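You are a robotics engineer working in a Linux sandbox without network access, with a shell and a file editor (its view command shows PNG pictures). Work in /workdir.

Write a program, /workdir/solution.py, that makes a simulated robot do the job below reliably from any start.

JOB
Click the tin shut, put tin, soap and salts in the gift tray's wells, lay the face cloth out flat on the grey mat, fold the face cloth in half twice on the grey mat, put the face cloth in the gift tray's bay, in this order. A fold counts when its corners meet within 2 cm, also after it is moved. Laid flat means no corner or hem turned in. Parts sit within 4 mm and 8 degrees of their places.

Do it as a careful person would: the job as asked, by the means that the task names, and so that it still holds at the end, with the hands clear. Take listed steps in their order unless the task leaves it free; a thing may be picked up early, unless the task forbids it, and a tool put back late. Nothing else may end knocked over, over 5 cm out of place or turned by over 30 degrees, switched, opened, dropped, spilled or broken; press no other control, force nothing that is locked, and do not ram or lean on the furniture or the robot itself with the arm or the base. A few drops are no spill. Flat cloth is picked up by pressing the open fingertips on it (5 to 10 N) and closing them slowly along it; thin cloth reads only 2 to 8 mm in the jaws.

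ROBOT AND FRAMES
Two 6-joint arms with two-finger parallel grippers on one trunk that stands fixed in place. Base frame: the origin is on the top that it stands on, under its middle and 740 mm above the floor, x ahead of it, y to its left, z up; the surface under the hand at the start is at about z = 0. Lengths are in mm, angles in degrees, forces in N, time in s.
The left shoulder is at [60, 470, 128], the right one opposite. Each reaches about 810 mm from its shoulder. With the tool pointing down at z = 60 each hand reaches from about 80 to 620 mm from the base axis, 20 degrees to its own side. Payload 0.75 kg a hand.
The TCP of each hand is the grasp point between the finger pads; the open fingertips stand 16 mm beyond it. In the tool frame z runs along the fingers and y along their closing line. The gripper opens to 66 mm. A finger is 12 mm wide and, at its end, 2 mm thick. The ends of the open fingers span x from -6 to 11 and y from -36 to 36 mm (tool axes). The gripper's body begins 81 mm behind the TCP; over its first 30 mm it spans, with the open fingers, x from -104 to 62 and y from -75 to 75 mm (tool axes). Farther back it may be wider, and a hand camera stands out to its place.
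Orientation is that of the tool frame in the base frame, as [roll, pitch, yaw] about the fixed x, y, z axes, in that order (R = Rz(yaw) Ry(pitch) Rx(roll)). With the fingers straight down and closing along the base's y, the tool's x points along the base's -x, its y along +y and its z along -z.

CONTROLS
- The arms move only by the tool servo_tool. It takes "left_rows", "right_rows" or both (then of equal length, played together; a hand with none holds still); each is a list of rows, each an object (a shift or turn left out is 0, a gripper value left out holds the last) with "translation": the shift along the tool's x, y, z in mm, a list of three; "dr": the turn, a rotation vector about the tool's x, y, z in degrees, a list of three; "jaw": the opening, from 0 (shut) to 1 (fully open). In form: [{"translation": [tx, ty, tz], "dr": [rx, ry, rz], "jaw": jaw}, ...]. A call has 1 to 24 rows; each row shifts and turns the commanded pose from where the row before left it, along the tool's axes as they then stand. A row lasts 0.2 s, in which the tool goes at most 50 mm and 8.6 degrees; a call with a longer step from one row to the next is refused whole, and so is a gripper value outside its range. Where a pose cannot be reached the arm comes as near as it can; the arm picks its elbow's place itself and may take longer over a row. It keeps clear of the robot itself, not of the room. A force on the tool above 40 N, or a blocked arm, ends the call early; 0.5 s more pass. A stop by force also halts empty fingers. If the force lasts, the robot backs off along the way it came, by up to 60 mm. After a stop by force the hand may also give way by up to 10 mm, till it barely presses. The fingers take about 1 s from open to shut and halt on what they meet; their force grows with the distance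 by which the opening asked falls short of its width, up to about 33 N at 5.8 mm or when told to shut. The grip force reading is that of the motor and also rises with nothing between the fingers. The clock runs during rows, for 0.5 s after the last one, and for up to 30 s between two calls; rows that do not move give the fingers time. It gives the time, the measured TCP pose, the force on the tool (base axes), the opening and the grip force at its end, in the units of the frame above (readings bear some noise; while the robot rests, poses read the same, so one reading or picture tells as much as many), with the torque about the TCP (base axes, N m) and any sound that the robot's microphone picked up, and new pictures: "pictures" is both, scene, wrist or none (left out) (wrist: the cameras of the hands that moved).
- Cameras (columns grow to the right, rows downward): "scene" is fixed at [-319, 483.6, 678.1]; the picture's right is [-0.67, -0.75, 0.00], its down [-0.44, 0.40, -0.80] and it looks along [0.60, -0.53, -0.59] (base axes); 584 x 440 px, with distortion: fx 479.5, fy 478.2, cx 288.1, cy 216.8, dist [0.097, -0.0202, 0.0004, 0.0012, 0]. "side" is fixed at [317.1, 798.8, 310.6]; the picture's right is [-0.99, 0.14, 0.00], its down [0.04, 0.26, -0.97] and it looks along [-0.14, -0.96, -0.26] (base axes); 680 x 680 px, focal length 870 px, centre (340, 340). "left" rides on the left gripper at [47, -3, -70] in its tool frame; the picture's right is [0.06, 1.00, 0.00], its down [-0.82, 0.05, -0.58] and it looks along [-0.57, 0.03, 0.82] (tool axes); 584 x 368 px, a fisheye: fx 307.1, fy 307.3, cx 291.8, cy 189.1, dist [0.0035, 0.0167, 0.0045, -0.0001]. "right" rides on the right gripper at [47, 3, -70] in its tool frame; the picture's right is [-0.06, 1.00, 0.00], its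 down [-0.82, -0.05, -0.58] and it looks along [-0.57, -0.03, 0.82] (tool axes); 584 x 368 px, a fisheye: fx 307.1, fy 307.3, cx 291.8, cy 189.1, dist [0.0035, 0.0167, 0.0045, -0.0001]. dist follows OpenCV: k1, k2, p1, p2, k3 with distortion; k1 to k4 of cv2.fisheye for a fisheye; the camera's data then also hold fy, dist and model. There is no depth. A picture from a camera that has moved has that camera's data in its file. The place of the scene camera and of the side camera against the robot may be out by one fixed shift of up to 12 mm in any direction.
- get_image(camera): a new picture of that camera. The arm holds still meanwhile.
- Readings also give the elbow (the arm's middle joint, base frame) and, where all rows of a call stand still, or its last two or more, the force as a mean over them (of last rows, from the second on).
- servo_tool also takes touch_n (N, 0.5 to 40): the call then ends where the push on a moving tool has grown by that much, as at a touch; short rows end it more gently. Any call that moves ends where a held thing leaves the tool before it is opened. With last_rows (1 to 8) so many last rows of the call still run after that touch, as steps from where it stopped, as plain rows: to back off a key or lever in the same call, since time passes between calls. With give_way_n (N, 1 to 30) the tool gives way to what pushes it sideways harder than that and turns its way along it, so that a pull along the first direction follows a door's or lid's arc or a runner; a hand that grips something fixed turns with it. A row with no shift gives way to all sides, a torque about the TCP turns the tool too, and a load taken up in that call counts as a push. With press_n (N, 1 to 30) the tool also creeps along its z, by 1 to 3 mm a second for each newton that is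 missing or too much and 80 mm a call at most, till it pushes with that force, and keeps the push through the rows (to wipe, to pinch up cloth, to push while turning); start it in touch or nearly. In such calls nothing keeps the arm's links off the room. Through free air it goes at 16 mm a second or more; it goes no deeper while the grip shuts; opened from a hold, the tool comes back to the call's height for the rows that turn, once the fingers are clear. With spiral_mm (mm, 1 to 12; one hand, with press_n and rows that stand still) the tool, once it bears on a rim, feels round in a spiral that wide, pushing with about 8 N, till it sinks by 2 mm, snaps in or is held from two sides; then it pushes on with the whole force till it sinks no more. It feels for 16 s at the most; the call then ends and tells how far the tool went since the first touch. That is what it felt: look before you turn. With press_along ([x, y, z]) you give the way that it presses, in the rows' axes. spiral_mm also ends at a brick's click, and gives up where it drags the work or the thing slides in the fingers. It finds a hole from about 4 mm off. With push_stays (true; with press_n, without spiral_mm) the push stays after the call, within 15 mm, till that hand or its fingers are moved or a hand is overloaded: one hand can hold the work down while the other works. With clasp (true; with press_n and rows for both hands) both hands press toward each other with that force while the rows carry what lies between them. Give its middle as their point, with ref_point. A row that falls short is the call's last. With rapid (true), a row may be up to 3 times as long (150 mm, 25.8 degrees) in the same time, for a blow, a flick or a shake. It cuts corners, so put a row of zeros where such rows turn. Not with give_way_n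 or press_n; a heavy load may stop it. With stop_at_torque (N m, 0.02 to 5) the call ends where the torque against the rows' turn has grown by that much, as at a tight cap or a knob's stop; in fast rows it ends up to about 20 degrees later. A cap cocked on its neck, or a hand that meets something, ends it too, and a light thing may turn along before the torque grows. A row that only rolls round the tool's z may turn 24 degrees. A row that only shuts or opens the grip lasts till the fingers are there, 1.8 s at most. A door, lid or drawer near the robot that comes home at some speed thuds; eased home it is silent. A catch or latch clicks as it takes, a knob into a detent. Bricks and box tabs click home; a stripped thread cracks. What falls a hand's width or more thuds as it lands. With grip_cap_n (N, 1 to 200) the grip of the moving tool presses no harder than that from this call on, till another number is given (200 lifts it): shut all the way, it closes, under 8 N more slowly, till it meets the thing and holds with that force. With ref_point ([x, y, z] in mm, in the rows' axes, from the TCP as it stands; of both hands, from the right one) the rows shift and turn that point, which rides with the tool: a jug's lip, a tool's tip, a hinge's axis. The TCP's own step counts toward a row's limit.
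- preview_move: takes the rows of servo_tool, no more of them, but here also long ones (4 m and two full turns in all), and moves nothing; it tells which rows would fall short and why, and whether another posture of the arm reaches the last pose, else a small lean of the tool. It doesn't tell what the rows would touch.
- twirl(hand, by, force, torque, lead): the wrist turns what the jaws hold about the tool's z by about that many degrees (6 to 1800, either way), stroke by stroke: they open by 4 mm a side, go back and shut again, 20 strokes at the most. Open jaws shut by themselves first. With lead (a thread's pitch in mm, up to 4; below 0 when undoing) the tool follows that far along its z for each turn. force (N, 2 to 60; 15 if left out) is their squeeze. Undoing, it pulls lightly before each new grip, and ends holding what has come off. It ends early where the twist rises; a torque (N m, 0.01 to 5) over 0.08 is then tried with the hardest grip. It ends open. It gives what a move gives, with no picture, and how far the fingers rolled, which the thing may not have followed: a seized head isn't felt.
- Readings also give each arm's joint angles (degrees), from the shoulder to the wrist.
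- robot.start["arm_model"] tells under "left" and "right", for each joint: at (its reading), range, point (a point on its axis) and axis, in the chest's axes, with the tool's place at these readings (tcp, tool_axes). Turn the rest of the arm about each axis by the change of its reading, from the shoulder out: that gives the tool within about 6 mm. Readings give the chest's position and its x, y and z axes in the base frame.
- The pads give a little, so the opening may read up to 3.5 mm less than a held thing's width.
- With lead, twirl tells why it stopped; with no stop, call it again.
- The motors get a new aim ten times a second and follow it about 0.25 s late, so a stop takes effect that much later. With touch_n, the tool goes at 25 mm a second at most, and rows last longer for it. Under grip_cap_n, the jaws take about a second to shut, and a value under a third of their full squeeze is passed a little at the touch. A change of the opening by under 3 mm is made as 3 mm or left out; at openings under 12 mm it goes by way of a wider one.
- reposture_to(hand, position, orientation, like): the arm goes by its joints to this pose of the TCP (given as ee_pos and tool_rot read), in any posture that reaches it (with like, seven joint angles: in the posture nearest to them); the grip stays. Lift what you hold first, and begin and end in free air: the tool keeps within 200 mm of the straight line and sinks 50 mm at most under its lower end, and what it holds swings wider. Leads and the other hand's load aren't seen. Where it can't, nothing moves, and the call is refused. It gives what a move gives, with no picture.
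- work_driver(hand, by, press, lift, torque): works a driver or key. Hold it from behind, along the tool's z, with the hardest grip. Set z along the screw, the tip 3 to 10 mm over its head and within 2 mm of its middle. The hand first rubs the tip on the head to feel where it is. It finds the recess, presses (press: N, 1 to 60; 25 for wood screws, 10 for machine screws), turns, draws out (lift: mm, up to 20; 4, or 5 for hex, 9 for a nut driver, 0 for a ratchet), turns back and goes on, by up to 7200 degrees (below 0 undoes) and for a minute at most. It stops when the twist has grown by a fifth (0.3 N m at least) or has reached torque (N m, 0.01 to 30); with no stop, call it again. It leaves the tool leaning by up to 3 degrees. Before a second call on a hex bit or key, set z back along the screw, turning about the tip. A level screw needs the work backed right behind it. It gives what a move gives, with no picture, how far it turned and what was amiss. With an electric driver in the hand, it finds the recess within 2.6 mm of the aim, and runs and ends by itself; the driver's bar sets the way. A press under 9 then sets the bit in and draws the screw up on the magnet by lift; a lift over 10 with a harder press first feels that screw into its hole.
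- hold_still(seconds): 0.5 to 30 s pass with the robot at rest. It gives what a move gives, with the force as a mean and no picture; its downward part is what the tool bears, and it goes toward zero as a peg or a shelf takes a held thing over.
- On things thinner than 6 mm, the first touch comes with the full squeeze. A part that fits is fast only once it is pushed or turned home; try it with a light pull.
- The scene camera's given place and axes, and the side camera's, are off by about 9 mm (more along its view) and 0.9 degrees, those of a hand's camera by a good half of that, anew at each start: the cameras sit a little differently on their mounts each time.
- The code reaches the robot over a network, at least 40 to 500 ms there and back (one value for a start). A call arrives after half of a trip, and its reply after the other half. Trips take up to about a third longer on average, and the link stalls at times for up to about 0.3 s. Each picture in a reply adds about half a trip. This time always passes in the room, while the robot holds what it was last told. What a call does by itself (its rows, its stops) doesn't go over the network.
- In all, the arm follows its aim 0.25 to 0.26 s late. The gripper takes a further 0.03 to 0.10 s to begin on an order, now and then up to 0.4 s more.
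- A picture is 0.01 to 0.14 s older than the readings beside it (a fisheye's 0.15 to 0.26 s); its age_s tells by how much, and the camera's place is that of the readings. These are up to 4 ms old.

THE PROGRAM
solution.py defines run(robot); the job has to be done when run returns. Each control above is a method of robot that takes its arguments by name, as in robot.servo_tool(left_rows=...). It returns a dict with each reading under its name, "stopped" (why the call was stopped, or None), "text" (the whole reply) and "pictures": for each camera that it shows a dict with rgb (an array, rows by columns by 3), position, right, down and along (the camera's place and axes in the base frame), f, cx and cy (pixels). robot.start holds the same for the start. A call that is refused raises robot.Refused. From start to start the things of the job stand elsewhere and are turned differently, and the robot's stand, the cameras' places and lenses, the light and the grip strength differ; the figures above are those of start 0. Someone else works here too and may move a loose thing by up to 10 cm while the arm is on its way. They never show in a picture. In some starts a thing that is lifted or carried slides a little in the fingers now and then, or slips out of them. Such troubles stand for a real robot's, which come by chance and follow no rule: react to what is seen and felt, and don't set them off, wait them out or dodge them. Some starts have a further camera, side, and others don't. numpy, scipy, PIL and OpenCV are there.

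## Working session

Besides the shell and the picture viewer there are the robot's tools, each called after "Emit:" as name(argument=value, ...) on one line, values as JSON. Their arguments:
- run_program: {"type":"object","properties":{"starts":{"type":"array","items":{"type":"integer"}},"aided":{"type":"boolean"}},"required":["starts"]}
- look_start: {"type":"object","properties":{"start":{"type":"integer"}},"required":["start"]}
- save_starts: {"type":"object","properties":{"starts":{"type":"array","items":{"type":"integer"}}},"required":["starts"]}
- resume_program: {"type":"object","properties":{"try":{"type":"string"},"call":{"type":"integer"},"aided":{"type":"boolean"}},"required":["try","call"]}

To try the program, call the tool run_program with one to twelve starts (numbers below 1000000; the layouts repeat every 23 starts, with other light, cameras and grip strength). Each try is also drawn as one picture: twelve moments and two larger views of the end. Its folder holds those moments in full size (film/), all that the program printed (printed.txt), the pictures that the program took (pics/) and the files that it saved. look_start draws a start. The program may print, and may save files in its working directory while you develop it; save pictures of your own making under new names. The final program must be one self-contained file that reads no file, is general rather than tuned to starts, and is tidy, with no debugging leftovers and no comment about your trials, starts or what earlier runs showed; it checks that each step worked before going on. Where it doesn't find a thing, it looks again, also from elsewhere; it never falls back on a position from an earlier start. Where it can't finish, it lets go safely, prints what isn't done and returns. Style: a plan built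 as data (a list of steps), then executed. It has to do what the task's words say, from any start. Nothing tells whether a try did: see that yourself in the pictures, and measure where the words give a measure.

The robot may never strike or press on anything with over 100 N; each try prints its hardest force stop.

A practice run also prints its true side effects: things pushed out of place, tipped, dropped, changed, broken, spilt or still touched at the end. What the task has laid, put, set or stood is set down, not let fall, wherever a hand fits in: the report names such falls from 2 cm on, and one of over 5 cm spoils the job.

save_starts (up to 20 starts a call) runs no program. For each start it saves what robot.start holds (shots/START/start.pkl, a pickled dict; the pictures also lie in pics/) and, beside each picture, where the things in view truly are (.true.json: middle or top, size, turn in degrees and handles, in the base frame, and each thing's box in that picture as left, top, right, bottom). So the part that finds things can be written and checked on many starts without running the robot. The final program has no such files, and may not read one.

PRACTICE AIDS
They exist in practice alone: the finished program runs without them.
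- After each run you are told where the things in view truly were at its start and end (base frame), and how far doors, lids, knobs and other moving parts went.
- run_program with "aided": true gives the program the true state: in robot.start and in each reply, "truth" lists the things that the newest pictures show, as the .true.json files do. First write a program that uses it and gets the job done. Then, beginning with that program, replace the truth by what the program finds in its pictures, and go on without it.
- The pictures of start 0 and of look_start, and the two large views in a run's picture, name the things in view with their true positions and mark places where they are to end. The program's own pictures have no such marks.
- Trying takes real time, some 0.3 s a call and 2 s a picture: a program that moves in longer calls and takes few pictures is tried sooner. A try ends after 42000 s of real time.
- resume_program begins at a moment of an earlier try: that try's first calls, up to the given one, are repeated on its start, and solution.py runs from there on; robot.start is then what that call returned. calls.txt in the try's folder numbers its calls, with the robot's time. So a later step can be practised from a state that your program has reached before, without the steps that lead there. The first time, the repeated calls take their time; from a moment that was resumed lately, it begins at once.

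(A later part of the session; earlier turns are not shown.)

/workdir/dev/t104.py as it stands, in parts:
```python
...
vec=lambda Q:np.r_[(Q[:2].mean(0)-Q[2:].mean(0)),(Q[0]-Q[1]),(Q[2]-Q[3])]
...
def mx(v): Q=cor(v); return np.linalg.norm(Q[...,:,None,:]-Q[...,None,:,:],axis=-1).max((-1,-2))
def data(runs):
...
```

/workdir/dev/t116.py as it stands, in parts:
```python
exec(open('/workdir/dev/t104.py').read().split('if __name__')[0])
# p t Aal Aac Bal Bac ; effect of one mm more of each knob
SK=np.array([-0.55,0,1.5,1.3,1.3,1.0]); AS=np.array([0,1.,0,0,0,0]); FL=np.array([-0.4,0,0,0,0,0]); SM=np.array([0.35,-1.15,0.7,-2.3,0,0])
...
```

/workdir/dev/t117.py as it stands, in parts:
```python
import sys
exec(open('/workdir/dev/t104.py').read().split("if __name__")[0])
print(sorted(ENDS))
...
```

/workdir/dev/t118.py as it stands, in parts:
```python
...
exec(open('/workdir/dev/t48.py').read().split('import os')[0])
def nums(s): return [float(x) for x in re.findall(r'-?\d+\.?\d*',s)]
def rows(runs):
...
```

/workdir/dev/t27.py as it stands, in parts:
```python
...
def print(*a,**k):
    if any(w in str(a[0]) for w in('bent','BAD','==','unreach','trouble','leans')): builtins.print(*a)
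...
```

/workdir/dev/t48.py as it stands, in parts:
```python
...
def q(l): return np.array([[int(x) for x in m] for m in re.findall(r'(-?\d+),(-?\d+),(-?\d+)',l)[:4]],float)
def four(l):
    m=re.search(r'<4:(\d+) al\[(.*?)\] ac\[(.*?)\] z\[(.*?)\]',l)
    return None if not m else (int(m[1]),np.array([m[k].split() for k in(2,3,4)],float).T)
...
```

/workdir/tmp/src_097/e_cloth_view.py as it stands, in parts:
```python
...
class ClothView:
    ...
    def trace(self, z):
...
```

```bash
cd /workdir; python3 dev/t118.py | cut -c1-230
```

```text
74 380 m28|Q-17  22 -12  -1   1  14  -8  16|d0  2   2 d12  5  -5 d3 -4  -2|gap 11.6 10.0 10.0|sh  9  -4  10|z 24  28  22  16|hz  7  11   6|lz 37  41  35  28|g-88  13  -0 spin  12 ln  0   0
94 607 m14|Q-16   9  -3   1  -2   9  -6   4|d0  1  -6 d12  2  -2 d3 -7  -1|gap 12.5 10.9 10.9|sh  8  -5   9|z 47  32  26  18|hz 29  15   9|lz 60  43  39  30|g-89  13  -4 spin  44 ln  0   0
70 268 m21|Q-11  12   3   7   1  12 -11  -1|d0  5  -4 d12  2  -1 d3 -3  -0|gap 14.5  9.9  9.8|sh  6  -4  10|z 38  39  24  23|hz  9   6  -9|lz 54  54  39  40|g-91  13  -1 spin -41 ln  0   0
70 271 m16|Q -9   7   0   1   4   8  -1  -2|d0  4   4 d12  3  -1 d3 -6  -0|gap 14.3 11.8 11.5|sh  6  -4  10|z 47  47  36  17|hz 28  23  11|lz 61  60  48  31|g-92  13  -0 spin   4 ln  0   0
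94 603 m22|Q-13  12  -4  11   1  18  -9   4|d0  4   6 d12  1  -1 d3 -6  -0|gap 12.5 11.1 11.1|sh 10  -4  12|z 47  42  30  16|hz 30  27  13|lz 61  57  44  30|g-90  13  -4 spin  14 ln  0   0
74 386 m16|Q-16   4   4   4   3   8  -1  -2|d0  6  -2 d12  0  -4 d3 -7   0|gap 12.0 10.6 10.6|sh  9  -5  11|z 46  45  33  16|hz 31  30  17|lz 61  60  47  30|g-92  13  -4 spin   4 ln  0   0
83 468 m15|Q-17   0   0   1  -1   1  -5  -2|d0  4   0 d12  3  -2 d3 -2   0|gap 11.9 11.3 11.1|sh  8  -5   9|z 47  34  16  10|hz 38  25   7|lz 62  50  31  24|g-92  13  -5 spin -45 ln  0   0
70 270 m22|Q -7  10   2   6   3  14  -6   0|d0  2  -6 d12  1  -5 d3 -8   0|gap 11.8 10.9 10.6|sh  7  -5   8|z 46  44  31  13|hz 28  21   9|lz 60  57  41  29|g-91  13  -4 spin -42 ln  0   0
70 280 m21|Q-13  14   1  15  -2  16  -7   4|d0  2  -2 d12  1  -2 d3-10   1|gap 13.4 10.6 10.6|sh  5 -13   7|z 40  38  28   5|hz 30  27  16|lz 57  57  42  17|g-90  13  -0 spin   4 ln  0   0
76 413 m16|Q-17  24   2  16   1  14  -6   8|d0  5  -2 d12  0  -1 d3 -4   2|gap 12.2 10.6 10.6|sh  7  -6  11|z 34  38  34   9|hz 25  29  26|lz 46  51  47  20|g-89  13  -4 spin  35 ln  0   0
94 602 m16|Q-17  12  -1  13 -11  11 -13   5|d0  4  -2 d12 -1  -4 d3 -4   2|gap 16.7 14.3 10.9|sh  6 -10   7|z 47  41  18  14|hz 32  26   4|lz 62  55  31  30|g-94  13  -1 spin  10 ln  0   0
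70 272 m19|Q-12   6   0   3   1  10  -5  -1|d0  6   4 d12 -1  -3 d3-10   2|gap 14.0 10.4  8.6|sh  7  -5   9|z 47  30  23  11|hz 35  11   0|lz 59  33  24  24|g-94  13  -1 spin  26 ln  0   0
71 278 m17|Q-13   5   3   1  -5   4  -9   0|d0  7   4 d12  4   5 d3 -3   2|gap 13.1 11.2 11.0|sh 11  -5  10|z 49  25  18  13|hz 34  10   4|lz 63  35  32  28|g-94  13  -6 spin  38 ln  0   0
71 290 m17|Q-11  11   0   4   3  13  -4   7|d0  0  -8 d12  1  -3 d3 -2   2|gap 15.4 14.0 13.4|sh  5  -4  10|z 48  32  28  13|hz 37  20  15|lz 62  48  43  20|g-90  13  -4 spin -33 ln  0   0
74 382 m19|Q-16  20   1  15   2  13  -3   3|d0  5   0 d12  0   5 d3-10   2|gap 11.0  9.0  9.0|sh  9  -4  10|z 33  34  31  13|hz 20  21  19|lz 47  48  45  26|g-97  13  -2 spin -25 ln  0   0
83 491 m13|Q-16   2   0  -1  -3   2  -7  -4|d0  3   0 d12 -2  -1 d3 -6   2|gap 12.7 11.6 10.8|sh  7  -5   8|z 48  44  21  16|hz 32  27   5|lz 63  59  44  32|g-93  13  -5 spin -44 ln  0   0
71 292 m17|Q-13   3   0   3  -6   2 -10  -3|d0  0   0 d12  3  -4 d3 -6   3|gap 13.1 12.2 12.0|sh  6  -4   8|z 48  28  16  12|hz 36  16   3|lz 63  44  31  28|g-94  13  -5 spin  -6 ln  0   0
83 479 m17|Q-13   5   0   1   0   7  -7  -1|d0  4  -3 d12  2  -4 d3 -8   3|gap 13.3 12.4  9.3|sh  7  -7  10|z 48  29  23  13|hz 34  15   7|lz 61  36  30  27|g-93  13  -5 spin  25 ln  0   0
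70 277 m18|Q-16  17  -1  14 -10  13 -16   8|d0  1  -2 d12  0   1 d3 -2   4|gap 11.2 10.8  9.3|sh 10  -4   8|z 43  46  40  21|hz 19  17  14|lz 59  62  56  37|g-91  13  -1 spin   1 ln -3  -1
74 368 m22|Q-23  14  -1   8  -1   9  -5  -3|d0  9  -2 d12  4   1 d3-15   4|gap 12.2  9.2  8.2|sh  8  -5  10|z 35  34  24  18|hz 16  18   5|lz 51  52  39  26|g-90  13  -4 spin -31 ln  0   0
76 404 m17|Q-10   8   1   1   0   8  -6  -1|d0  4   2 d12  0  -3 d3 -9   4|gap 11.2 10.8 10.6|sh  7  -5   9|z 47  48  34  17|hz 30  31  18|lz 61  62  45  30|g-90  13  -4 spin  40 ln  0   0
76 405 m 9|Q-11   8  -5   3   0   9  -9   1|d0  2   2 d12  5   3 d3  0   4|gap 12.4 10.8 10.5|sh  9 -11  11|z 49  46  35   4|hz 45  43  31|lz 64  62  50  19|g-97  12  -5 spin -27 ln  0   0
83 502 m22|Q-20  29   1  12   0   6  -9   1|d0  4  -6 d12  0  -3 d3-12   4|gap 10.6  9.0  9.0|sh  6 -10  11|z 23  36  33  20|hz  4  18  15|lz 36  49  46  25|g-90  13  -4 spin  25 ln  0   0
84 617 m16|Q-14  12  -9  -1   0   9  -7   2|d0  2   0 d12  3  -5 d3 -6   4|gap 11.5  9.3  9.3|sh 12  -3  11|z 35  43  31  24|hz 10  18   7|lz 48  56  44  37|g-90  13  -4 spin  22 ln -2  -3
94 550 m16|Q-13   5   2   3   1   7  -1   1|d0  0  -6 d12  2  -5 d3 -5   4|gap 11.2 10.3 10.3|sh  6  -6  10|z 49  44  24  16|hz 33  26   8|lz 63  59  39  30|g-90  13  -4 spin   8 ln  0   0
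70 281 m22|Q-23  28   0  16   0  15  -7   4|d0  8   1 d12 -1   2 d3 -4   4|gap 12.8 11.2 10.9|sh  9  -3  12|z 32  41  34  16|hz 16  24  16|lz 48  59  51  33|g-89  13  -0 spin  16 ln  0   0
74 390 m15|Q-12  17   1   9   0  11  -7   7|d0  5   1 d12  0  -2 d3 -6   4|gap 12.7 10.8 10.3|sh  8  -5  10|z 45  46  15  12|hz 35  38   2|lz 58  60  23  23|g-87  13  -7 spin  33 ln  0   0
84 594 m17|Q-14   6   0   1   0   7  -7  -2|d0  6   2 d12  1  -3 d3-10   4|gap 14.6 13.7  8.5|sh  6  -9   9|z 48  27  17  12|hz 36  15   4|lz 62  33  27  27|g-92  13  -5 spin  25 ln  0   0
71 284 m14|Q-13   6  -1   0   1   6  -5  -4|d0  0  -6 d12  2   0 d3 -3   5|gap 11.2 10.4 10.4|sh  9  -6  10|z 47  46  34  11|hz 37  35  23|lz 61  59  45  24|g-91  13  -4 spin  44 ln  0   0
74 389 m13|Q -9  14   3   8   2   9  -4   2|d0  3   3 d12  0   0 d3 -6   5|gap 12.0 11.1 10.9|sh  6  -6  12|z 37  41  33  19|hz 17  21  14|lz 49  53  46  31|g-93  13  -5 spin  12 ln  0   0
76 406 m18|Q-12   7  -3   0   6  12  -1   2|d0  4  -2 d12  1  -4 d3 -4   5|gap 11.9 10.5 10.2|sh  9  -5  11|z 49  48  34  29|hz 19  19   4|lz 63  62  47  43|g-91  13  -4 spin  46 ln  0   0
83 503 m18|Q -9   4   5  -2   4   3  -3  -7|d0  7   0 d12  4   2 d3 -8   6|gap 14.0 12.8 11.5|sh  8  -7   7|z 46  27  18  12|hz 34  14   5|lz 60  42  35  26|g-93  13  -1 spin   7 ln  0   0
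94 606 m13|Q-14   6  -1   5  -7   4 -13  -4|d0 -1  -5 d12 -2  -4 d3  0   6|gap 10.8 10.6 10.4|sh 12  -4   9|z 43  44  33  22|hz 21  23  11|lz 57  59  47  36|g-92  13  -5 spin -45 ln  0   0
83 483 m15|Q-20   4  -6   0  -7   5 -13  -5|d0  2   2 d12 -3  -4 d3 -6   7|gap  9.6  8.4  8.4|sh  9 -11   9|z 46  45  32   7|hz 39  39  25|lz 61  61  48  22|g-91  13  -4 spin -30 ln  0   0
83 484 m 9|Q -9  21  -3  15  -1  17  -8   8|d0 -1   0 d12  2   2 d3 -2   7|gap 10.8 10.0  9.6|sh 12 -10  10|z 40  42  17   3|hz 36  38  13|lz 57  59  34  20|g-93  13  -5 spin   1 ln  0   0
74 371 m14|Q-12   7   0   1  -2   1  -6  -7|d0  6   0 d12  4   1 d3 -6   8|gap 11.7 11.0 10.3|sh 12 -13   9|z 42  40  26  12|hz 28  29  14|lz 54  53  39  24|g-109  12  -4 spin  13 ln  0   0
94 601 m18|Q-16   2 -12  -8   0   7  -8  -2|d0  2   0 d12  1   1 d3 -4   8|gap 11.1  9.7  9.7|sh 12  -9   9|z 45  23  26  19|hz 25   3   7|lz 59  37  41  34|g-88  13   0 spin  -7 ln  0   0
70 282 m17|Q-10  23   1  17  -3  18 -12   6|d0  7   0 d12  0   2 d3 -3   8|gap 12.2 10.3 10.3|sh  9  -5   7|z 35  38  28  18|hz 13  13   5|lz 49  52  42  32|g-90  13  -1 spin  11 ln  0   0
74 375 m19|Q-15  16  -2  12  -3  13  -9   4|d0  6  -2 d12  6  -4 d3 -9   8|gap 10.8  8.9  8.9|sh  7  -5  10|z 37  30  22  10|hz 27  17  10|lz 50  40  34  23|g-90  13  -8 spin   5 ln  0   0
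74 379 m15|Q-13  10   1   7   1   6  -3  -2|d0  2   4 d12  0  -2 d3 -4   8|gap 12.6 11.7 11.2|sh 11  -5   9|z 38  40  35  11|hz 27  30  24|lz 55  58  52  27|g-90  13  -8 spin -39 ln  0   0
76 412 m17|Q-11  18  -5   3   1  11  -6   4|d0  5   0 d12  2  -4 d3  0   8|gap 13.7 10.6 10.7|sh  8  -4  11|z 34  44  33  24|hz  8  19   8|lz 49  59  48  40|g-91  13  -4 spin  10 ln  0   0
84 573 m16|Q-15   7   1   1   2   7  -5   0|d0  6  -3 d12  1  -6 d3 -6   8|gap 11.7 10.4 10.4|sh  5  -5   9|z 46  33  29  16|hz 31  19  11|lz 60  48  41  29|g-90  13  -0 spin  10 ln  0   0
94 605 m19|Q-17  13  -3   9  -5  12  -9   3|d0  4   3 d12  5   4 d3-10   8|gap 14.1  9.1  9.1|sh 11  -8   9|z 42  27  14   4|hz 38  22   6|lz 58  41  25  19|g-91  13  -4 spin   6 ln  0   0
74 385 m13|Q-12   5  -1   0   3   8  -5  -1|d0  4  -4 d12  1  -3 d3 -0   8|gap 13.3 11.9 11.5|sh  9  -6   8|z 48  22  16  13|hz 35   9   3|lz 66  40  33  30|g-91  13  -8 spin -43 ln  0   0
83 514 m18|Q-15  -1  -1  -1  -6   4 -11  -4|d0  4   0 d12  5   1 d3 -6   8|gap 11.9  9.0  8.7|sh  6  -4   9|z 48  45  29  19|hz 28  23  10|lz 63  59  45  34|g-92  13  -1 spin  47 ln  0   0
70 261 m16|Q-13   9   0   5  -4   4  -9  -4|d0  2   5 d12  2  -2 d3 -4   9|gap 11.9 10.3  8.8|sh  6  -5   9|z 38  40  36  21|hz 15  12   9|lz 55  57  52  36|g-88  13   0 spin  41 ln  0   0
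76 403 m19|Q-10   8   0   3   1   5  -8  -5|d0  6  -4 d12  1  -6 d3-10   9|gap  9.8  9.0  8.6|sh  5  -5   8|z 45  44  31  14|hz 31  31  19|lz 59  57  44  28|g-107  12  -4 spin  33 ln  0   0
94 527 m23|Q-13  12 -10   4   2  18  -7   9|d0 -0  -4 d12 -1  -4 d3 -2   9|gap 10.2  9.4  9.3|sh  9  -4  10|z 45  24  27  20|hz 24   3   6|lz 58  38  41  34|g-88  13  -4 spin   7 ln  0   0
71 300 m19|Q-12  18  -6  11  -2  22 -13   8|d0  2  -1 d12  1  -2 d3 -8  10|gap 13.2 11.8 11.8|sh  6  -6   9|z 42  35  26  14|hz 28  21  12|lz 56  49  41  28|g-92  13  -5 spin   1 ln  0   0
76 410 m16|Q-14  10  -2   0   1   8  -8   2|d0  4  -6 d12  1  -1 d3 -4  10|gap 15.9 14.7 14.4|sh  7 -10  10|z 45  23  15   9|hz 39  18   7|lz 59  36  21  14|g-92  13  -5 spin  25 ln  0   0
94 502 m14|Q -9   7  -3  -1   1   8  -3   1|d0  4   6 d12  1   1 d3 -8  10|gap 10.1  9.2  9.0|sh 13  -5  10|z 44  24  18  10|hz 33  14   6|lz 56  37  29  23|g-91  13  -4 spin  23 ln  0   0
71 279 m16|Q-12  -2   1  -3   1  -1  -5  -8|d0  4   2 d12  2  -2 d3 -8  11|gap 14.8 12.0 11.6|sh  7  -8   8|z 47  31  18   9|hz 38  23   5|lz 62  47  29  24|g-89  13  -4 spin  -6 ln  0   0
71 305 m19|Q-11   6   0   7   0  12  -9   3|d0  4  -3 d12  5  -2 d3 -6  11|gap 11.5  8.8  8.8|sh 11 -11   8|z 50  33  18   8|hz 41  25   9|lz 64  51  32  23|g 83  13  -1 spin -75 ln  0   0
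71 287 m12|Q -7  13   3   8   2  13  -6  -2|d0  0  -6 d12  1  -3 d3 -2  12|gap 14.4  9.9  9.2|sh  8  -5   8|z 37  40  27   3|hz 32  34  22|lz 54  55  43  23|g-90  13  -4 spin -38 ln  0   0
71 295 m15|Q-13  15   1   9  -3   5  -9  -2|d0  0  -2 d12  0  -3 d3 -5  12|gap 10.5  8.8  8.8|sh  7  -6  11|z 34  36  33   6|hz 27  29  26|lz 46  48  45  19|g-93  13  -5 spin  26 ln  1  -3
83 445 m19|Q-11  12  -1   7  -1  11  -8  -1|d0  4   2 d12  5  -1 d3-10  12|gap 10.5  9.0  8.8|sh 13 -12  10|z 35  38  32   4|hz 31  34  28|lz 50  53  46  18|g-91  13  -5 spin  42 ln  0   0
84 525 m18|Q-13   8   0   1  -1   5  -7  -3|d0  4   5 d12  1   0 d3 -8  12|gap 10.8  9.2  8.7|sh  9  -5  10|z 46  47  21  15|hz 30  31   5|lz 58  59  32  27|g-92  13  -5 spin  25 ln  0   0
71 286 m18|Q-12   8   0   6   1  15  -9   3|d0  4   0 d12  1   1 d3 -6  12|gap 14.4 13.7 13.3|sh  8  -4   8|z 49  24  17  11|hz 38  13   5|lz 65  41  32  28|g-92  13  -5 spin  -4 ln  0   0
94 703 m17|Q -8  16   2   9   1   9  -8  -1|d0  5   8 d12  0  -1 d3 -3  12|gap 10.9  8.8  9.1|sh  8  -4  10|z 37  40  30  19|hz 18  21  11|lz 51  54  43  33|g-93  13  -5 spin  43 ln  0   0
94 706 m17|Q-11   5  -3   4   1   7  -5  -3|d0  2   0 d12  7   1 d3-10  12|gap 11.2  9.9 10.2|sh 10 -10   9|z 44  43  14  10|hz 34  32   4|lz 59  57  24  22|g-93  13  -5 spin  -8 ln  0   0
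74 372 m19|Q-17  10  -3   9   1  12  -3   3|d0  3  -7 d12  2  -6 d3 -5  13|gap 10.9  9.9 10.2|sh  8 -13   7|z 46  44  32   5|hz 41  39  30|lz 60  58  48  15|g-89  13  -3 spin   3 ln  0   0
74 377 m17|Q-13  10   0   7  -3  10  -7   1|d0  4   3 d12  3   2 d3 -8  13|gap 13.4 10.3  8.6|sh  9  -6   9|z 45  43  18  11|hz 34  36   3|lz 58  61  28  23|g-91  13  -8 spin -30 ln  0   0
83 500 m18|Q -8  16  -5   2   1  16 -11   0|d0 -0   5 d12 -1   0 d3 -2  13|gap 15.6 13.2 13.2|sh 10  -4   8|z 37  28  31  15|hz 21  13  16|lz 51  43  46  30|g-88  13  -8 spin -43 ln  0   0
83 477 m12|Q-12  14   0  10   1   8  -5   0|d0  6   0 d12  1   1 d3 -6  14|gap  8.8  8.6  8.4|sh 12  -4   9|z 41  43  17  14|hz 27  30   4|lz 53  55  29  25|g-92  13  -8 spin -42 ln  0   0
71 291 m15|Q-11   5   2   0   2  10  -4  -1|d0  4   1 d12 -1   2 d3 -4  14|gap 10.1  9.1  8.8|sh  9  -3  10|z 48  39  31  21|hz 27  18   9|lz 62  58  45  36|g-93  13  -5 spin  49 ln  0   0
76 407 m17|Q-21   5   0   1  -5   1  -8  -2|d0  5  -6 d12  2  -4 d3  1  14|gap 10.7  9.6  9.1|sh  6  -5   9|z 47  20  14   4|hz 43  15  10|lz 61  34  29  20|g-95  13  -5 spin  -5 ln  0   0
70 269 m16|Q-15  10   1   6  -1   7  -5  -2|d0  6   6 d12  3   3 d3 -8  14|gap  9.9  9.2  9.0|sh 12  -2   9|z 42  44  10   5|hz 35  32   2|lz 55  56  23  18|g-93  13  -1 spin  -8 ln  0   0
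76 408 m17|Q -9  12   1   6   1  15 -10   0|d0  3  -6 d12  2  -1 d3 -2  14|gap 10.2  9.0  9.0|sh 10  -5   9|z 39  38  23  18|hz 21  20   5|lz 54  53  37  33|g-93  13  -5 spin -37 ln  0   0
76 414 m17|Q-13   8  -2   0  -2   7  -8  -3|d0  3  -0 d12  0  -1 d3 -6  14|gap 14.9 13.6 13.1|sh  7  -6   9|z 45  43  21  11|hz 34  32   8|lz 62  60  36  26|g-93  13  -8 spin -29 ln  0   0
84 550 m21|Q -6  24   1   3   3  12  -7   2|d0  0  -1 d12 -1  -2 d3 -2  16|gap 14.8 13.0 13.1|sh 11  -4  10|z 36  28  23  13|hz 22  14   7|lz 52  43  36  26|g-88  13  -0 spin   9 ln  0   0
70 267 m17|Q-18  23   0   8   1  11  -6   2|d0  8  -4 d12  4  -1 d3  3  16|gap 13.5 12.0  9.1|sh 12  -9  10|z 33  31  16  10|hz 23  16   1|lz 50  47  32  28|g-90  13   0 spin -32 ln  0   0
76 409 m17|Q-14   3  -4  -2   1   7  -5  -3|d0  6  -0 d12  3  -3 d3 -0  16|gap 15.9 14.8 14.8|sh  9  -7   9|z 47  21  23  15|hz 31   6   8|lz 61  36  38  26|g-93  13  -8 spin   4 ln  0   0
94 604 m19|Q-13  11   1   9  -3  14  -8   3|d0  6  -4 d12  3  -3 d3 -6  16|gap 11.5 10.0  9.6|sh 13 -14   7|z 47  19  10   5|hz 41  12   4|lz 62  33  25  21|g-93  13  -5 spin  12 ln  0   0
70 266 m21|Q-17   6   2   3   0   3  -6  -4|d0  4  -4 d12  3  -1 d3 -8  18|gap 12.9 11.7 11.3|sh 11  -3   8|z 44  44  36  14|hz 29  23  16|lz 57  57  49  27|g-93  13  -5 spin  43 ln  0   0
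84 571 m22|Q-15   8  -4   0   1  11  -6   1|d0  4 -12 d12 -1  -1 d3 -2  18|gap 11.1  9.8  9.6|sh 12  -5   9|z 46  24  22  12|hz 33  12  15|lz 59  37  41  24|g-91  13  -4 spin  23 ln  0   0
84 548 m24|Q-12   3   1  -3   0   4  -5  -5|d0  7  -5 d12  2   0 d3-10  18|gap 15.6 14.2 14.4|sh  7  -4   9|z 47  27  18  12|hz 34  14   6|lz 59  36  30  23|g-89  13  -4 spin  22 ln  0   0
84 527 m20|Q-16  19   4   7   4   7  -3   0|d0  5   0 d12  2  -1 d3 -6  20|gap  9.9  9.3  9.1|sh 10  -4  12|z 35  42  36  20|hz 15  21  16|lz 48  55  50  25|g-93  13  -0 spin  12 ln  0   0
71 304 m18|Q-12  10   1   7   2  11  -4   2|d0  6   2 d12  3   0 d3 -4  20|gap 14.0 12.6  9.1|sh 11 -10  12|z 47  41  23  12|hz 36  28  10|lz 62  57  32  27|g-91  13  -4 spin  16 ln  0   0
76 411 m16|Q -7   6   1   0   4   3  -2  -6|d0  4   1 d12  5   2 d3 -6  20|gap 10.0  8.9  8.9|sh 15  -9   9|z 37  41  28  14|hz 23  27  14|lz 51  55  41  26|g-93  13  -5 spin   6 ln  0   0
83 480 m29|Q -6  -6   5  -6 -14  -6 -16  -6|d0  3  -1 d12  0  -6 d3  4  20|gap 10.0  8.7  8.7|sh  9  -4   8|z 50  44  14  11|hz 38  33   3|lz 63  57  28  25|g-92  13  -1 spin   7 ln  0  -3
```

```bash
cd /workdir; grep -n '^!' runs/094_start603/trace.txt | cut -c1-220 | tail -32; cat dev/t104.py; cat dev/t48.py
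```

```text
210:!  taut [array([380.3,  46.1,   6. ]), array([ 387.9, -175.8,    8.8])] -2,-275,3 -247,-262,12 -238,2,10 1,1,7
212:!  corner [-9.   0.7]
213:!  corner [-4.9 -4.2]
215:!  apex ['41.2', '44.6'] -11,-276,3 -171,-262,104 -168,0,99 -8,-1,7
219:!  down [array([2., 1., 2.]), array([ 2., -1., -0.])] -11,-276,3 -74,-261,35 -71,4,33 -8,-1,7
222:!  open -11,-276,3 -19,-245,52 -32,2,43 -8,-1,7
226:!  done -11,-276,3 -7,-264,12 -23,10,14 -8,-1,8 <0.52 [ 16 274  20 275]>
246:!  strip [282. 141. 292. 139.] 14.2
258:!  lined [   0. -110.] [   4. -106.] <0.53 [ 16 275  19 276]>
259:!  strip [283. 141. 285. 135.] 11.4
261:!  plan 10 [(0, 45, 8)] -288,17,3 -276,12,12 -1,18,14 -12,4,8
264:!  corner [-6.6 -3.4]
269:!  took [8.1] [array([1., 2., 4.])] -296,35,7 -275,17,37 -24,13,14 -36,-1,8
272:!  taut [array([ 198.7, -314.8,   16. ])] -272,32,19 -254,15,47 -7,9,14 -18,-4,8
274:!  corner [ -5.9 -10.5]
276:!  apex ['46.2'] -159,34,112 -134,19,139 2,15,14 -9,1,8
280:!  down [array([ 1., -0., -0.])] -65,28,45 -12,16,31 2,15,11 -9,1,7
283:!  open -17,12,37 -8,9,27 2,15,13 -9,1,7
287:!  done -13,11,25 -4,7,16 2,14,10 -9,1,7 <4:17 al[-7  2  8 -3] ac[ 3 -1  6 -7] z[25 16 10  7] top41>
293:!  wiped -13,11,25 -4,7,16 2,14,10 -9,1,7 <4:17 al[-7  2  8 -3] ac[ 3 -1  6 -7] z[25 16 10  7] top41>
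297:!  square [139. 137. 146. 138.] 4.7
299:!  lines 0.037
306:!  stroked <4:17 al[-7  2  8 -3] ac[ 3 -1  6 -7] z[24 16 10  7] top41> [156. -75.]
313:!  stroked <4:17 al[-7  2  8 -3] ac[ 1 -1  6 -7] z[26 16 10  7] top40> [153. -71.]
318:!  square [139. 137. 145. 139.] 4.8
326:!  stack [ 161. -103.    0.  -90.   13.   -4.] [-6.5 -0.2] -13,12,26 -4,11,16 1,18,10 -9,4,7
331:!  took 12.5 [10. -4. 12.] <4:16 al[-4  3  8 -7] ac[ 5 -4 -2  2] z[47 42 30 16] top48>
334:!  hang 11.1 <4:16 al[-4  3  8 -8] ac[ 4 -4 -2  2] z[228 225 211 198] top228> [397. 193. 223. -76.  14.  -1.] [283. 262.  19. -76.  14.  -1.]
338:!  laid 11.1 <4:15 al[-2  2  7 -6] ac[ 5 -5 -4  4] z[61 57 44 30] top61>
342:!  free <4:22 al[-2  3  7 -9] ac[ 5 -2  6 -9] z[31 20 14 14] top51>
348:!  bay <4:22 al[-2  3  7 -9] ac[ 5 -2  6 -9] z[31 20 14 14] top51> [-10.  -5.]
349:!  square [139. 136. 139. 137.] 4.9
import sys,re,glob,numpy as np,itertools
exec(open('/workdir/dev/t48.py').read().split('import os')[0]); exec(open('/workdir/dev/ends.py').read())
vec=lambda Q:np.r_[(Q[:2].mean(0)-Q[2:].mean(0)),(Q[0]-Q[1]),(Q[2]-Q[3])]
def cor(v): m,A,B=v[...,:2],v[...,2:4],v[...,4:]; return np.stack([m+A/2,m-A/2,B/2,-B/2],-2)
def mx(v): Q=cor(v); return np.linalg.norm(Q[...,:,None,:]-Q[...,None,:,:],axis=-1).max((-1,-2))
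def data(runs):
    M,B=[],[]
    for r in runs:
        if r in ENDS:
            for s,(m,C) in ENDS[r].items():
                C=np.array(C,float); o=C[:,:2].mean(0)-m; a=np.arctan2(o[1],o[0])-np.pi/4
                al=np.array([np.cos(a),np.sin(a)]); ac=np.array([al[1],-al[0]]); B.append(vec((C[:,:2]-C[:,:2].mean(0))@np.array([al,ac]).T))
            continue
        for d in sorted(glob.glob('/workdir/runs/%03d_*'%r)):
            T=[l[1:].strip() for l in open(d+'/trace.txt') if l.startswith('!')]
            for tag,X in(('wiped',M),('bay',B)):
                l=[four(l) for l in T if l.startswith(tag)]
                if l and l[-1]: X.append(vec(l[-1][1][:,:2]))
    return np.array(M),np.array(B)
if __name__=='__main__':
    M,B=data(list(map(int,sys.argv[1:]))); print('p t A B'); print('mat',len(M),M.mean(0),M.std(0),(mx(M)<=20).mean()); print('bay',len(B),B.mean(0),B.std(0),(mx(B)<=20).mean())
    rng=np.random.default_rng(0); J=lambda X:(X[None]+rng.normal(0,1.3,(150,)+X.shape)).reshape(-1,6); m,b=J(M),J(B)
    def ev(p,t,s,u):
        d=np.r_[p,t,s,s+u,s,s-u]; return (mx(m+d)<=20).mean(),(mx(b+d)<=20).mean()
    print('now',np.round(np.array(ev(0,0,0,0))*100))
    res=sorted(((np.prod(ev(*k)),k) for k in itertools.product((-3,-1.5,0,1.5),(-1.5,0,1.5,3),(-2,-1,0,1),(-6,-4,-2,0))),reverse=True)
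    for r,k in res[:10]: print('p t skew over',k,'%.3f'%r,np.round(np.array(ev(*k))*100))
    for k in [(0,0,0,-2),(0,0,0,-4),(0,1.5,0,0),(0,1.5,0,-2)]: print(k,np.round(np.array(ev(*k))*100))
import sys,re,glob,numpy as np
np.set_printoptions(suppress=True,linewidth=200,precision=1)
def q(l): return np.array([[int(x) for x in m] for m in re.findall(r'(-?\d+),(-?\d+),(-?\d+)',l)[:4]],float)
def four(l):
    m=re.search(r'<4:(\d+) al\[(.*?)\] ac\[(.*?)\] z\[(.*?)\]',l)
    return None if not m else (int(m[1]),np.array([m[k].split() for k in(2,3,4)],float).T)
f=lambda v:' '.join('%3.0f'%x for x in np.ravel(v))
def desc(Q): return '%s |%s |%s'%(f((Q[0]-Q[1])[:2]),f((Q[2]-Q[3])[:2]),f((Q[:2].mean(0)-Q[2:].mean(0))[:2]))
import os; TAGS=os.environ.get('T','bay').split(',')
print('start variant         | fold1 R(s,x) L(s,x) | max c0-c1 | c2-c3 | mov-lie  z0 || bay max ...'); R=[]
for run in sys.argv[1:]:
  for d in sorted(glob.glob('/workdir/runs/%03d_*'%int(run)),key=lambda d:int(d.split('start')[1])):
    T=[l[1:].strip() for l in open(d+'/trace.txt') if l.startswith('!')]; g=lambda t:[l for l in T if l.startswith(t)]
    row='%3s %-16s'%(d.split('start')[1],' '.join(g('V')[0].split()[2:]) if g('V') else '')
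    D=[l for l in g('done') if not four(l)]
    if D: Q=q(D[-1]); a,b=Q[1]-Q[0],Q[2]-Q[3]; row+='|'+f([a[1],a[0],b[1],b[0]])
    else: row+='|'+' '*15
    for tag in (g('wiped') or g('done'),*(g(t) for t in TAGS)):
        if tag and four(tag[-1]): m,Q=four(tag[-1]); row+=' ||%3d: %s z%2d'%(m,desc(Q),Q[0,2])
    print(row,*g('trouble'),*g('could'))
```

```bash
cd /workdir; cat > dev/t120.py <<'E'
import sys,re,glob,numpy as np
exec(open('/workdir/dev/t104.py').read().split('if __name__')[0])
def nums(s): return [float(x) for x in re.findall(r'-?\d+\.?\d*',s)]
def rows(runs):
  for r in runs:
    for d in sorted(glob.glob('/workdir/runs/%03d_*'%r)):
        T=[l[1:].strip() for l in open(d+'/trace.txt') if l.startswith('!')]
        try:
            i=max(k for k,l in enumerate(T) if l.startswith('plan')); U=T[i:]; h=lambda t:[l for l in U if l.startswith(t)][0]
            o=dict(run=r,s=int(d.split('start')[1]))
            for t in 'plan took taut apex down open done wiped'.split():
                l=h(t); l=l.split('<')[0]; l=l[l.rindex(']'):] if ']' in l else l; o[t]=q(l); assert o[t].shape==(4,3)
            o['gap']=nums(h('took'))[0]; o['sh']=np.array(nums(h('took'))[1:4]); o['flap']=nums(h('apex'))[0]; o['pl']=nums(h('plan'))[:4]
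            o['sq']=nums(h('square'))[:5]; o['strip']=nums([l for l in T[:i] if l.startswith('strip')][-1])[:5]
            o['dn']=nums(h('down'))[:3]; o['cs']=[nums(l) for l in U if l.startswith('corner')][:2]
            o['W']=four(h('wiped'))[1]; o['B']=four(h('bay'))[1]
        except Exception as e: continue
        yield o
R=list(rows([71,74,76,81,83,84,94,104]))
def fit(X,y,names,label):
    X=np.array(X,float); y=np.array(y,float); A=np.c_[np.ones(len(y)),X-X.mean(0)]; c=np.linalg.lstsq(A,y,rcond=None)[0]
    H=A@np.linalg.pinv(A); e=(y-A@c)/(1-np.diag(H))
    print('%-10s sd %.1f -> loo %.1f  '%(label,y.std(),e.std()),' '.join('%s %.2f'%z for z in zip(names,c[1:])))
if __name__=='__main__':
  print(len(R)); V=np.array([vec(r['wiped'][:,:2]) for r in R]); print(V.mean(0),V.std(0))
  runs=sorted({r['run'] for r in R}); 
  for ru in runs: k=[r['run']==ru for r in R]; V[k]-=V[k].mean(0)
  print(V.std(0))
  for st in 'plan took taut apex down open'.split():
    X=np.array([np.r_[(r[st][:2]-np.r_[r[st][2:,:2].mean(0),0]).ravel(),r[st][2,:2]-r[st][3,:2]] for r in R])
    for ru in runs: k=[r['run']==ru for r in R]; X[k]-=X[k].mean(0)
    for j,n in enumerate('p t Aal Aac'.split()): fit(X,V[:,j],'a0 c0 z0 a1 c1 z1 Ba Bc'.split(),st+' '+n)
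  X=np.array([np.r_[r['gap'],r['sh'],r['flap'],r['pl'],r['strip'][:4]] for r in R])
  for ru in runs: k=[r['run']==ru for r in R]; X[k]-=X[k].mean(0)
  for j,n in enumerate('p t Aal Aac'.split()): fit(X,V[:,j],'gap sx sy sz flap draw tilt lean et s0 s1 s2 s3'.split(),'obs '+n)
  X=np.array([r['sq'][:4] for r in R])
  for ru in runs: k=[r['run']==ru for r in R]; X[k]-=X[k].mean(0)
  for j,n in enumerate('p t Aal Aac'.split()): fit(X,V[:,j],'s0 s1 s2 s3'.split(),'sq '+n)
  X=np.array([r['wiped'][2:,:2].mean(0) for r in R])
  print('lying err',X.mean(0),X.std(0))
  for j,n in enumerate('p t Aal Aac'.split()): fit(X,V[:,j],'a c'.split(),'ly '+n)
  M,B=data([71,74,76,83,84,94]); rng=np.random.default_rng(0)
  Wv=np.array([vec(r['W'][:,:2]) for r in R]); Bv=np.array([vec(r['B'][:,:2]) for r in R])
  for keep in (1,.5,0):
    d=np.zeros_like(Wv); d[:,:2]=-(1-keep)*(Wv[:,:2]-Wv[:,:2].mean(0))
    best=max((((mx(Wv+d+np.r_[p,t,0,0,0,0]+n)<=20)&(mx(Bv+d+np.r_[p,t,0,0,0,0]+n)<=20)).mean(),p,t) for n in [rng.normal(0,.7,(50,)+Wv.shape)] for p in range(-4,5) for t in range(-4,5))
    print(keep,best)
E
python3 dev/t120.py
```

```text
92
[ -3.7   2.5 -12.1   6.2   6.5   8.4] [4.  3.9 4.2 4.9 2.4 3.2]
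[3.8 3.8 4.1 4.7 2.3 3.2]
plan p     sd 3.8 -> loo 3.9   a0 0.08 c0 -0.39 z0 3.20 a1 0.56 c1 0.31 z1 -0.18 Ba -0.35 Bc -0.22
plan t     sd 3.8 -> loo 3.9   a0 0.73 c0 0.26 z0 -3.65 a1 -0.28 c1 -0.46 z1 1.54 Ba -0.07 Bc 0.24
plan Aal   sd 4.1 -> loo 3.6   a0 -0.95 c0 0.19 z0 5.14 a1 0.43 c1 -0.06 z1 -0.56 Ba 0.24 Bc -0.10
plan Aac   sd 4.7 -> loo 2.7   a0 0.04 c0 1.02 z0 1.65 a1 0.05 c1 -0.91 z1 -0.36 Ba 0.11 Bc -0.11
took p     sd 3.8 -> loo 3.8   a0 -0.11 c0 -0.10 z0 -0.10 a1 0.22 c1 0.15 z1 -0.29 Ba 0.10 Bc -0.01
took t     sd 3.8 -> loo 3.8   a0 0.12 c0 -0.05 z0 0.22 a1 -0.02 c1 -0.00 z1 -0.00 Ba -0.28 Bc 0.19
took Aal   sd 4.1 -> loo 3.2   a0 -0.06 c0 0.23 z0 -0.05 a1 0.09 c1 -0.27 z1 0.03 Ba 0.77 Bc -0.18
took Aac   sd 4.7 -> loo 3.3   a0 0.20 c0 0.60 z0 0.24 a1 -0.18 c1 -0.57 z1 0.17 Ba 0.36 Bc -0.15
taut p     sd 3.8 -> loo 3.7   a0 -0.10 c0 -0.08 z0 -0.07 a1 0.21 c1 0.26 z1 -0.36 Ba 0.17 Bc 0.04
taut t     sd 3.8 -> loo 3.8   a0 0.02 c0 -0.20 z0 0.16 a1 -0.12 c1 0.24 z1 0.08 Ba -0.20 Bc 0.36
taut Aal   sd 4.1 -> loo 3.3   a0 -0.07 c0 0.22 z0 -0.12 a1 0.20 c1 -0.21 z1 -0.03 Ba 0.84 Bc -0.29
taut Aac   sd 4.7 -> loo 3.5   a0 0.24 c0 0.40 z0 0.11 a1 -0.23 c1 -0.47 z1 0.25 Ba 0.67 Bc -0.26
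apex p     sd 3.8 -> loo 3.7   a0 -0.14 c0 -0.04 z0 -0.07 a1 0.11 c1 0.35 z1 -0.32 Ba -0.02 Bc 0.12
apex t     sd 3.8 -> loo 3.6   a0 0.04 c0 -0.07 z0 0.13 a1 -0.08 c1 0.31 z1 -0.02 Ba -0.00 Bc 0.37
apex Aal   sd 4.1 -> loo 3.2   a0 -0.08 c0 0.16 z0 -0.08 a1 0.20 c1 -0.17 z1 -0.07 Ba 0.62 Bc -0.16
apex Aac   sd 4.7 -> loo 3.7   a0 0.15 c0 0.32 z0 0.02 a1 -0.15 c1 -0.35 z1 0.25 Ba 0.94 Bc -0.27
down p     sd 3.8 -> loo 3.7   a0 -0.09 c0 -0.00 z0 0.08 a1 -0.11 c1 0.32 z1 0.04 Ba 0.33 Bc -0.02
down t     sd 3.8 -> loo 3.2   a0 0.17 c0 0.13 z0 -0.10 a1 -0.08 c1 0.33 z1 0.06 Ba 0.00 Bc 0.38
down Aal   sd 4.1 -> loo 3.3   a0 -0.14 c0 -0.05 z0 0.15 a1 0.13 c1 -0.08 z1 -0.04 Ba 0.84 Bc -0.33
down Aac   sd 4.7 -> loo 3.4   a0 0.21 c0 0.24 z0 -0.19 a1 0.15 c1 -0.41 z1 0.22 Ba 0.65 Bc -0.35
open p     sd 3.8 -> loo 3.0   a0 0.02 c0 0.02 z0 0.22 a1 0.40 c1 0.02 z1 0.32 Ba 0.10 Bc -0.01
open t     sd 3.8 -> loo 2.0   a0 0.14 c0 0.56 z0 -0.27 a1 -0.08 c1 0.46 z1 -0.05 Ba -0.03 Bc 0.10
open Aal   sd 4.1 -> loo 2.9   a0 0.17 c0 0.02 z0 0.38 a1 -0.18 c1 -0.26 z1 -0.02 Ba 0.58 Bc -0.17
open Aac   sd 4.7 -> loo 2.1   a0 0.23 c0 0.81 z0 0.01 a1 0.23 c1 -0.79 z1 -0.26 Ba 0.08 Bc -0.08
obs p      sd 3.8 -> loo 3.8   gap -0.14 sx 0.26 sy 0.30 sz -0.71 flap 0.19 draw 0.38 tilt -0.00 lean -0.00 et 0.32 s0 0.14 s1 -0.52 s2 -0.12 s3 -0.51
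obs t      sd 3.8 -> loo 3.4   gap 0.29 sx -0.01 sy 0.79 sz -0.28 flap -0.55 draw 0.14 tilt -0.00 lean 0.00 et -0.19 s0 0.71 s1 0.14 s2 0.25 s3 -0.96
obs Aal    sd 4.1 -> loo 4.1   gap -0.51 sx -0.27 sy -0.61 sz -0.21 flap 0.22 draw 0.16 tilt 0.00 lean -0.00 et 0.04 s0 -0.44 s1 -0.77 s2 0.43 s3 0.58
obs Aac    sd 4.7 -> loo 4.0   gap 0.11 sx 0.10 sy -0.20 sz -0.15 flap -0.38 draw 0.01 tilt 0.00 lean 0.00 et -0.44 s0 0.38 s1 -0.73 s2 0.14 s3 0.96
sq p       sd 3.8 -> loo 3.7   s0 -0.14 s1 -0.13 s2 0.57 s3 -0.39
sq t       sd 3.8 -> loo 2.5   s0 1.04 s1 -0.18 s2 0.57 s3 -0.94
sq Aal     sd 4.1 -> loo 3.3   s0 -0.62 s1 0.50 s2 -0.93 s3 0.31
sq Aac     sd 4.7 -> loo 4.2   s0 0.47 s1 0.69 s2 -0.31 s3 0.08
lying err [-0.2 -0.1] [7.  4.3]
ly p       sd 3.8 -> loo 3.9   a 0.05 c -0.05
ly t       sd 3.8 -> loo 3.9   a 0.03 c -0.02
ly Aal     sd 4.1 -> loo 4.1   a -0.08 c 0.23
ly Aac     sd 4.7 -> loo 4.5   a -0.24 c 0.34
1 (np.float64(0.7336956521739131), 0, 3)
0.5 (np.float64(0.8206521739130435), 0, 1)
0 (np.float64(0.8343478260869566), -2, 3)
```

```bash
cd /workdir; cat > dev/t121.py <<'E'
exec(open('/workdir/dev/t104.py').read().split('if __name__')[0])
np.set_printoptions(precision=1,suppress=True)
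rng=np.random.default_rng(0)
for g in ([71],[72],[73],[75],[76],[80],[83],[84],[85],[94],[74],[97],[105],[104],[71,72,73,75,76,83,84,85,94],[97,105]):
    M,B=data(g); B=B[mx(B)<45]
    print(g,len(B),'bay',B.mean(0),B.std(0),'%.2f'%(mx(B)<=20).mean(),'mean max %.1f'%mx(B).mean(), '' if not len(M) else ('| mat',M.mean(0).round(1).tolist(),'%.2f'%(mx(M)<=20).mean()))
M,B=data([71,72,73,75,76,83,84,85,94]); B0=B[mx(B)<45]; m0=B0.mean(0)
allB=[]
for g in ([71,72,73,75,76,83,84,85,94],[74],[80],[97,105]):
    B=data(g)[1]; B=B[mx(B)<45]; allB.append(B-B.mean(0))
E=np.vstack(allB); print(len(E),E.std(0)); print(np.corrcoef(E.T).round(2)*100)
E=(E[None]+rng.normal(0,1,(100,)+E.shape)).reshape(-1,6)
m97=data([97,105])[1].mean(0)
print('072',(mx(E+m0)<=20).mean(),'097',(mx(E+m97)<=20).mean())
res=[]
for p,t,s,u in itertools.product((-3,-1.5,0,1.5),(-1.5,0,1.5,3,4.5),(-2,-1,0,1,2),(-4,-2,0,2,4)):
    res.append(((mx(E+m97+np.r_[p,t,s,s+u,s,s-u])<=20).mean(),(p,t,s,u)))
for r in sorted(res,reverse=True)[:8]: print(r)
E
python3 dev/t121.py; cat dev/t116.py
```

```text
[71] 12 bay [  2.9  -4.4 -10.    2.9  10.8   0. ] [3.4 4.3 2.8 2.9 3.5 4.8] 1.00 mean max 16.6 ('| mat', [-1.9, 1.6, -12.0, 4.1, 6.9, 8.8], '1.00')
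[72] 12 bay [-0.1 -2.8 -8.2  8.6 10.8  2.3] [2.7 3.9 2.8 4.5 3.5 5.3] 0.92 mean max 15.6 
[73] 12 bay [ 0.3 -4.8 -6.7  6.6  9.3 -2.4] [5.  5.2 4.5 4.5 4.1 5.8] 0.92 mean max 16.5 
[75] 12 bay [ 2.8 -4.4 -8.6  5.6 10.2 -0.7] [4.9 4.7 3.3 5.2 2.3 5.6] 0.75 mean max 17.2 
[76] 12 bay [ 0.8 -4.7 -7.8  6.5  9.8 -0.5] [3.5 5.1 3.8 4.2 4.6 6. ] 1.00 mean max 16.4 ('| mat', [-4.3, 2.0, -10.8, 6.8, 6.9, 8.6], '0.83')
[80] 11 bay [ 2.1  2.1 -9.4  6.4  9.  -1.5] [5.7 7.5 5.3 3.5 7.5 6.5] 0.64 mean max 18.3 
[83] 12 bay [ 3.7 -1.  -9.9  5.8 10.9  0.6] [4.5 5.5 3.7 5.2 5.5 6.2] 0.83 mean max 17.3 ('| mat', [-1.3, 3.6, -12.2, 5.4, 6.5, 7.7], '0.83')
[84] 8 bay [ 1.2 -5.6 -8.6  9.4 12.8 -2.9] [3.6 5.6 3.4 7.4 1.9 6.4] 0.50 mean max 19.5 ('| mat', [-4.6, 2.7, -12.0, 10.0, 7.1, 8.4], '0.75')
[85] 12 bay [-0.5 -1.9 -8.   9.4 11.   3.5] [3.3 5.7 5.2 7.4 4.1 6.6] 0.92 mean max 18.3 
[94] 12 bay [ 1.2 -3.4 -8.6  4.8 10.3  2.2] [4.9 5.7 4.6 5.6 2.8 5.4] 0.83 mean max 17.3 ('| mat', [-4.1, 2.4, -11.2, 6.5, 6.2, 8.8], '0.92')
[74] 12 bay [  1.5   0.2 -10.2   6.4  11.1   2.6] [4.1 6.  2.8 7.4 2.8 4.2] 0.83 mean max 17.4 ('| mat', [-5.4, 3.9, -13.8, 6.0, 5.2, 7.7], '0.67')
[97] 12 bay [ -0.3  -2.9 -12.    4.1   9.7  -1.7] [ 2.9  6.5  4.7  4.3  4.3 10.2] 0.83 mean max 17.0 
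[105] 12 bay [ 1.9 -4.2 -8.4  6.4 10.1  0.4] [6.  5.7 3.8 2.  4.1 6.3] 0.67 mean max 17.7 
[104] 12 bay [  0.4  -7.6 -10.   -1.    9.8   3.2] [4.9 5.  4.  5.9 2.3 7.4] 0.75 mean max 18.3 ('| mat', [-3.6, 1.4, -11.1, 4.9, 5.5, 7.9], '0.83')
[71, 72, 73, 75, 76, 83, 84, 85, 94] 104 bay [ 1.4 -3.6 -8.5  6.5 10.6  0.3] [4.3 5.3 4.  5.7 3.9 6.1] 0.87 mean max 17.1 ('| mat', [-3.1, 2.5, -11.6, 6.3, 6.7, 8.4], '0.88')
[97, 105] 24 bay [  0.8  -3.6 -10.2   5.2   9.9  -0.7] [4.9 6.2 4.6 3.5 4.2 8.5] 0.75 mean max 17.3 
151 [4.5 5.7 4.2 5.4 4.2 6.4]
[[100.  34. -34. -18.  10.  -9.]
 [ 34. 100. -39.  29.   8.  36.]
 [-34. -39. 100.  33.  12.   5.]
 [-18.  29.  33. 100.  22.   8.]
 [ 10.   8.  12.  22. 100.  44.]
 [ -9.  36.   5.   8.  44. 100.]]
072 0.7916556291390728 097 0.8082781456953643
(np.float64(0.8716556291390728), (-1.5, 4.5, -1, 0))
(np.float64(0.8704635761589404), (-1.5, 3, -1, 0))
(np.float64(0.8640397350993377), (-1.5, 4.5, 0, 0))
(np.float64(0.8628476821192053), (-3, 4.5, -1, 0))
(np.float64(0.8627814569536424), (-1.5, 3, 0, 0))
(np.float64(0.8626490066225165), (-1.5, 4.5, -1, -2))
(np.float64(0.8611920529801325), (-1.5, 3, -1, -2))
(np.float64(0.8603311258278146), (-3, 3, -1, 0))
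exec(open('/workdir/dev/t104.py').read().split('if __name__')[0])
# p t Aal Aac Bal Bac ; effect of one mm more of each knob
SK=np.array([-0.55,0,1.5,1.3,1.3,1.0]); AS=np.array([0,1.,0,0,0,0]); FL=np.array([-0.4,0,0,0,0,0]); SM=np.array([0.35,-1.15,0.7,-2.3,0,0])
OR=np.array([-0.74,0,0.24,1.0,0,0.1]); OL=np.array([0.4,0,0,0.2,0,-1.0])
off={74:-0.7*SK+1.8*AS+2*FL,80:1.3*AS}
Ms,Bs=[],[]
for r in (71,72,73,74,75,76,80,83,84,85,94):
    M,B=data([r]); o=off.get(r,0*SK)
    if len(M): Ms.append(M-o+SM)
    Bs.append(B-o+(SM if r!=94 else 0))
M,B=np.vstack(Ms),np.vstack(Bs); print(len(M),len(B),M.mean(0),B.mean(0))
rng=np.random.default_rng(0); J=lambda X:(X[None]+rng.normal(0,1.0,(100,)+X.shape)).reshape(-1,6); m,b=J(M),J(B)
def ev(k):
    d=np.array(k)@np.array([SK,AS,FL,OR,OL]); return (mx(m+d)<=20).mean(),(mx(b+d)<=20).mean()
print('now',np.round(np.array(ev([0]*5))*100))
res=sorted(((np.prod(ev(k)),k) for k in itertools.product((-1.5,-1,-.5,0),(0,1,2,3),(-2,0,2,4),(-2,0,2),(-2,0,2))),reverse=True)
for r,k in res[:14]: print('skew aside flap overR overL',k,'%.3f'%r,np.round(np.array(ev(k))*100))
for k in [(-.6,1.6,0,0,0),(-.6,1,0,0,0),(-1,2,0,0,0),(-.6,1.6,2,0,0)]: print(k,np.round(np.array(ev(k))*100))
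```

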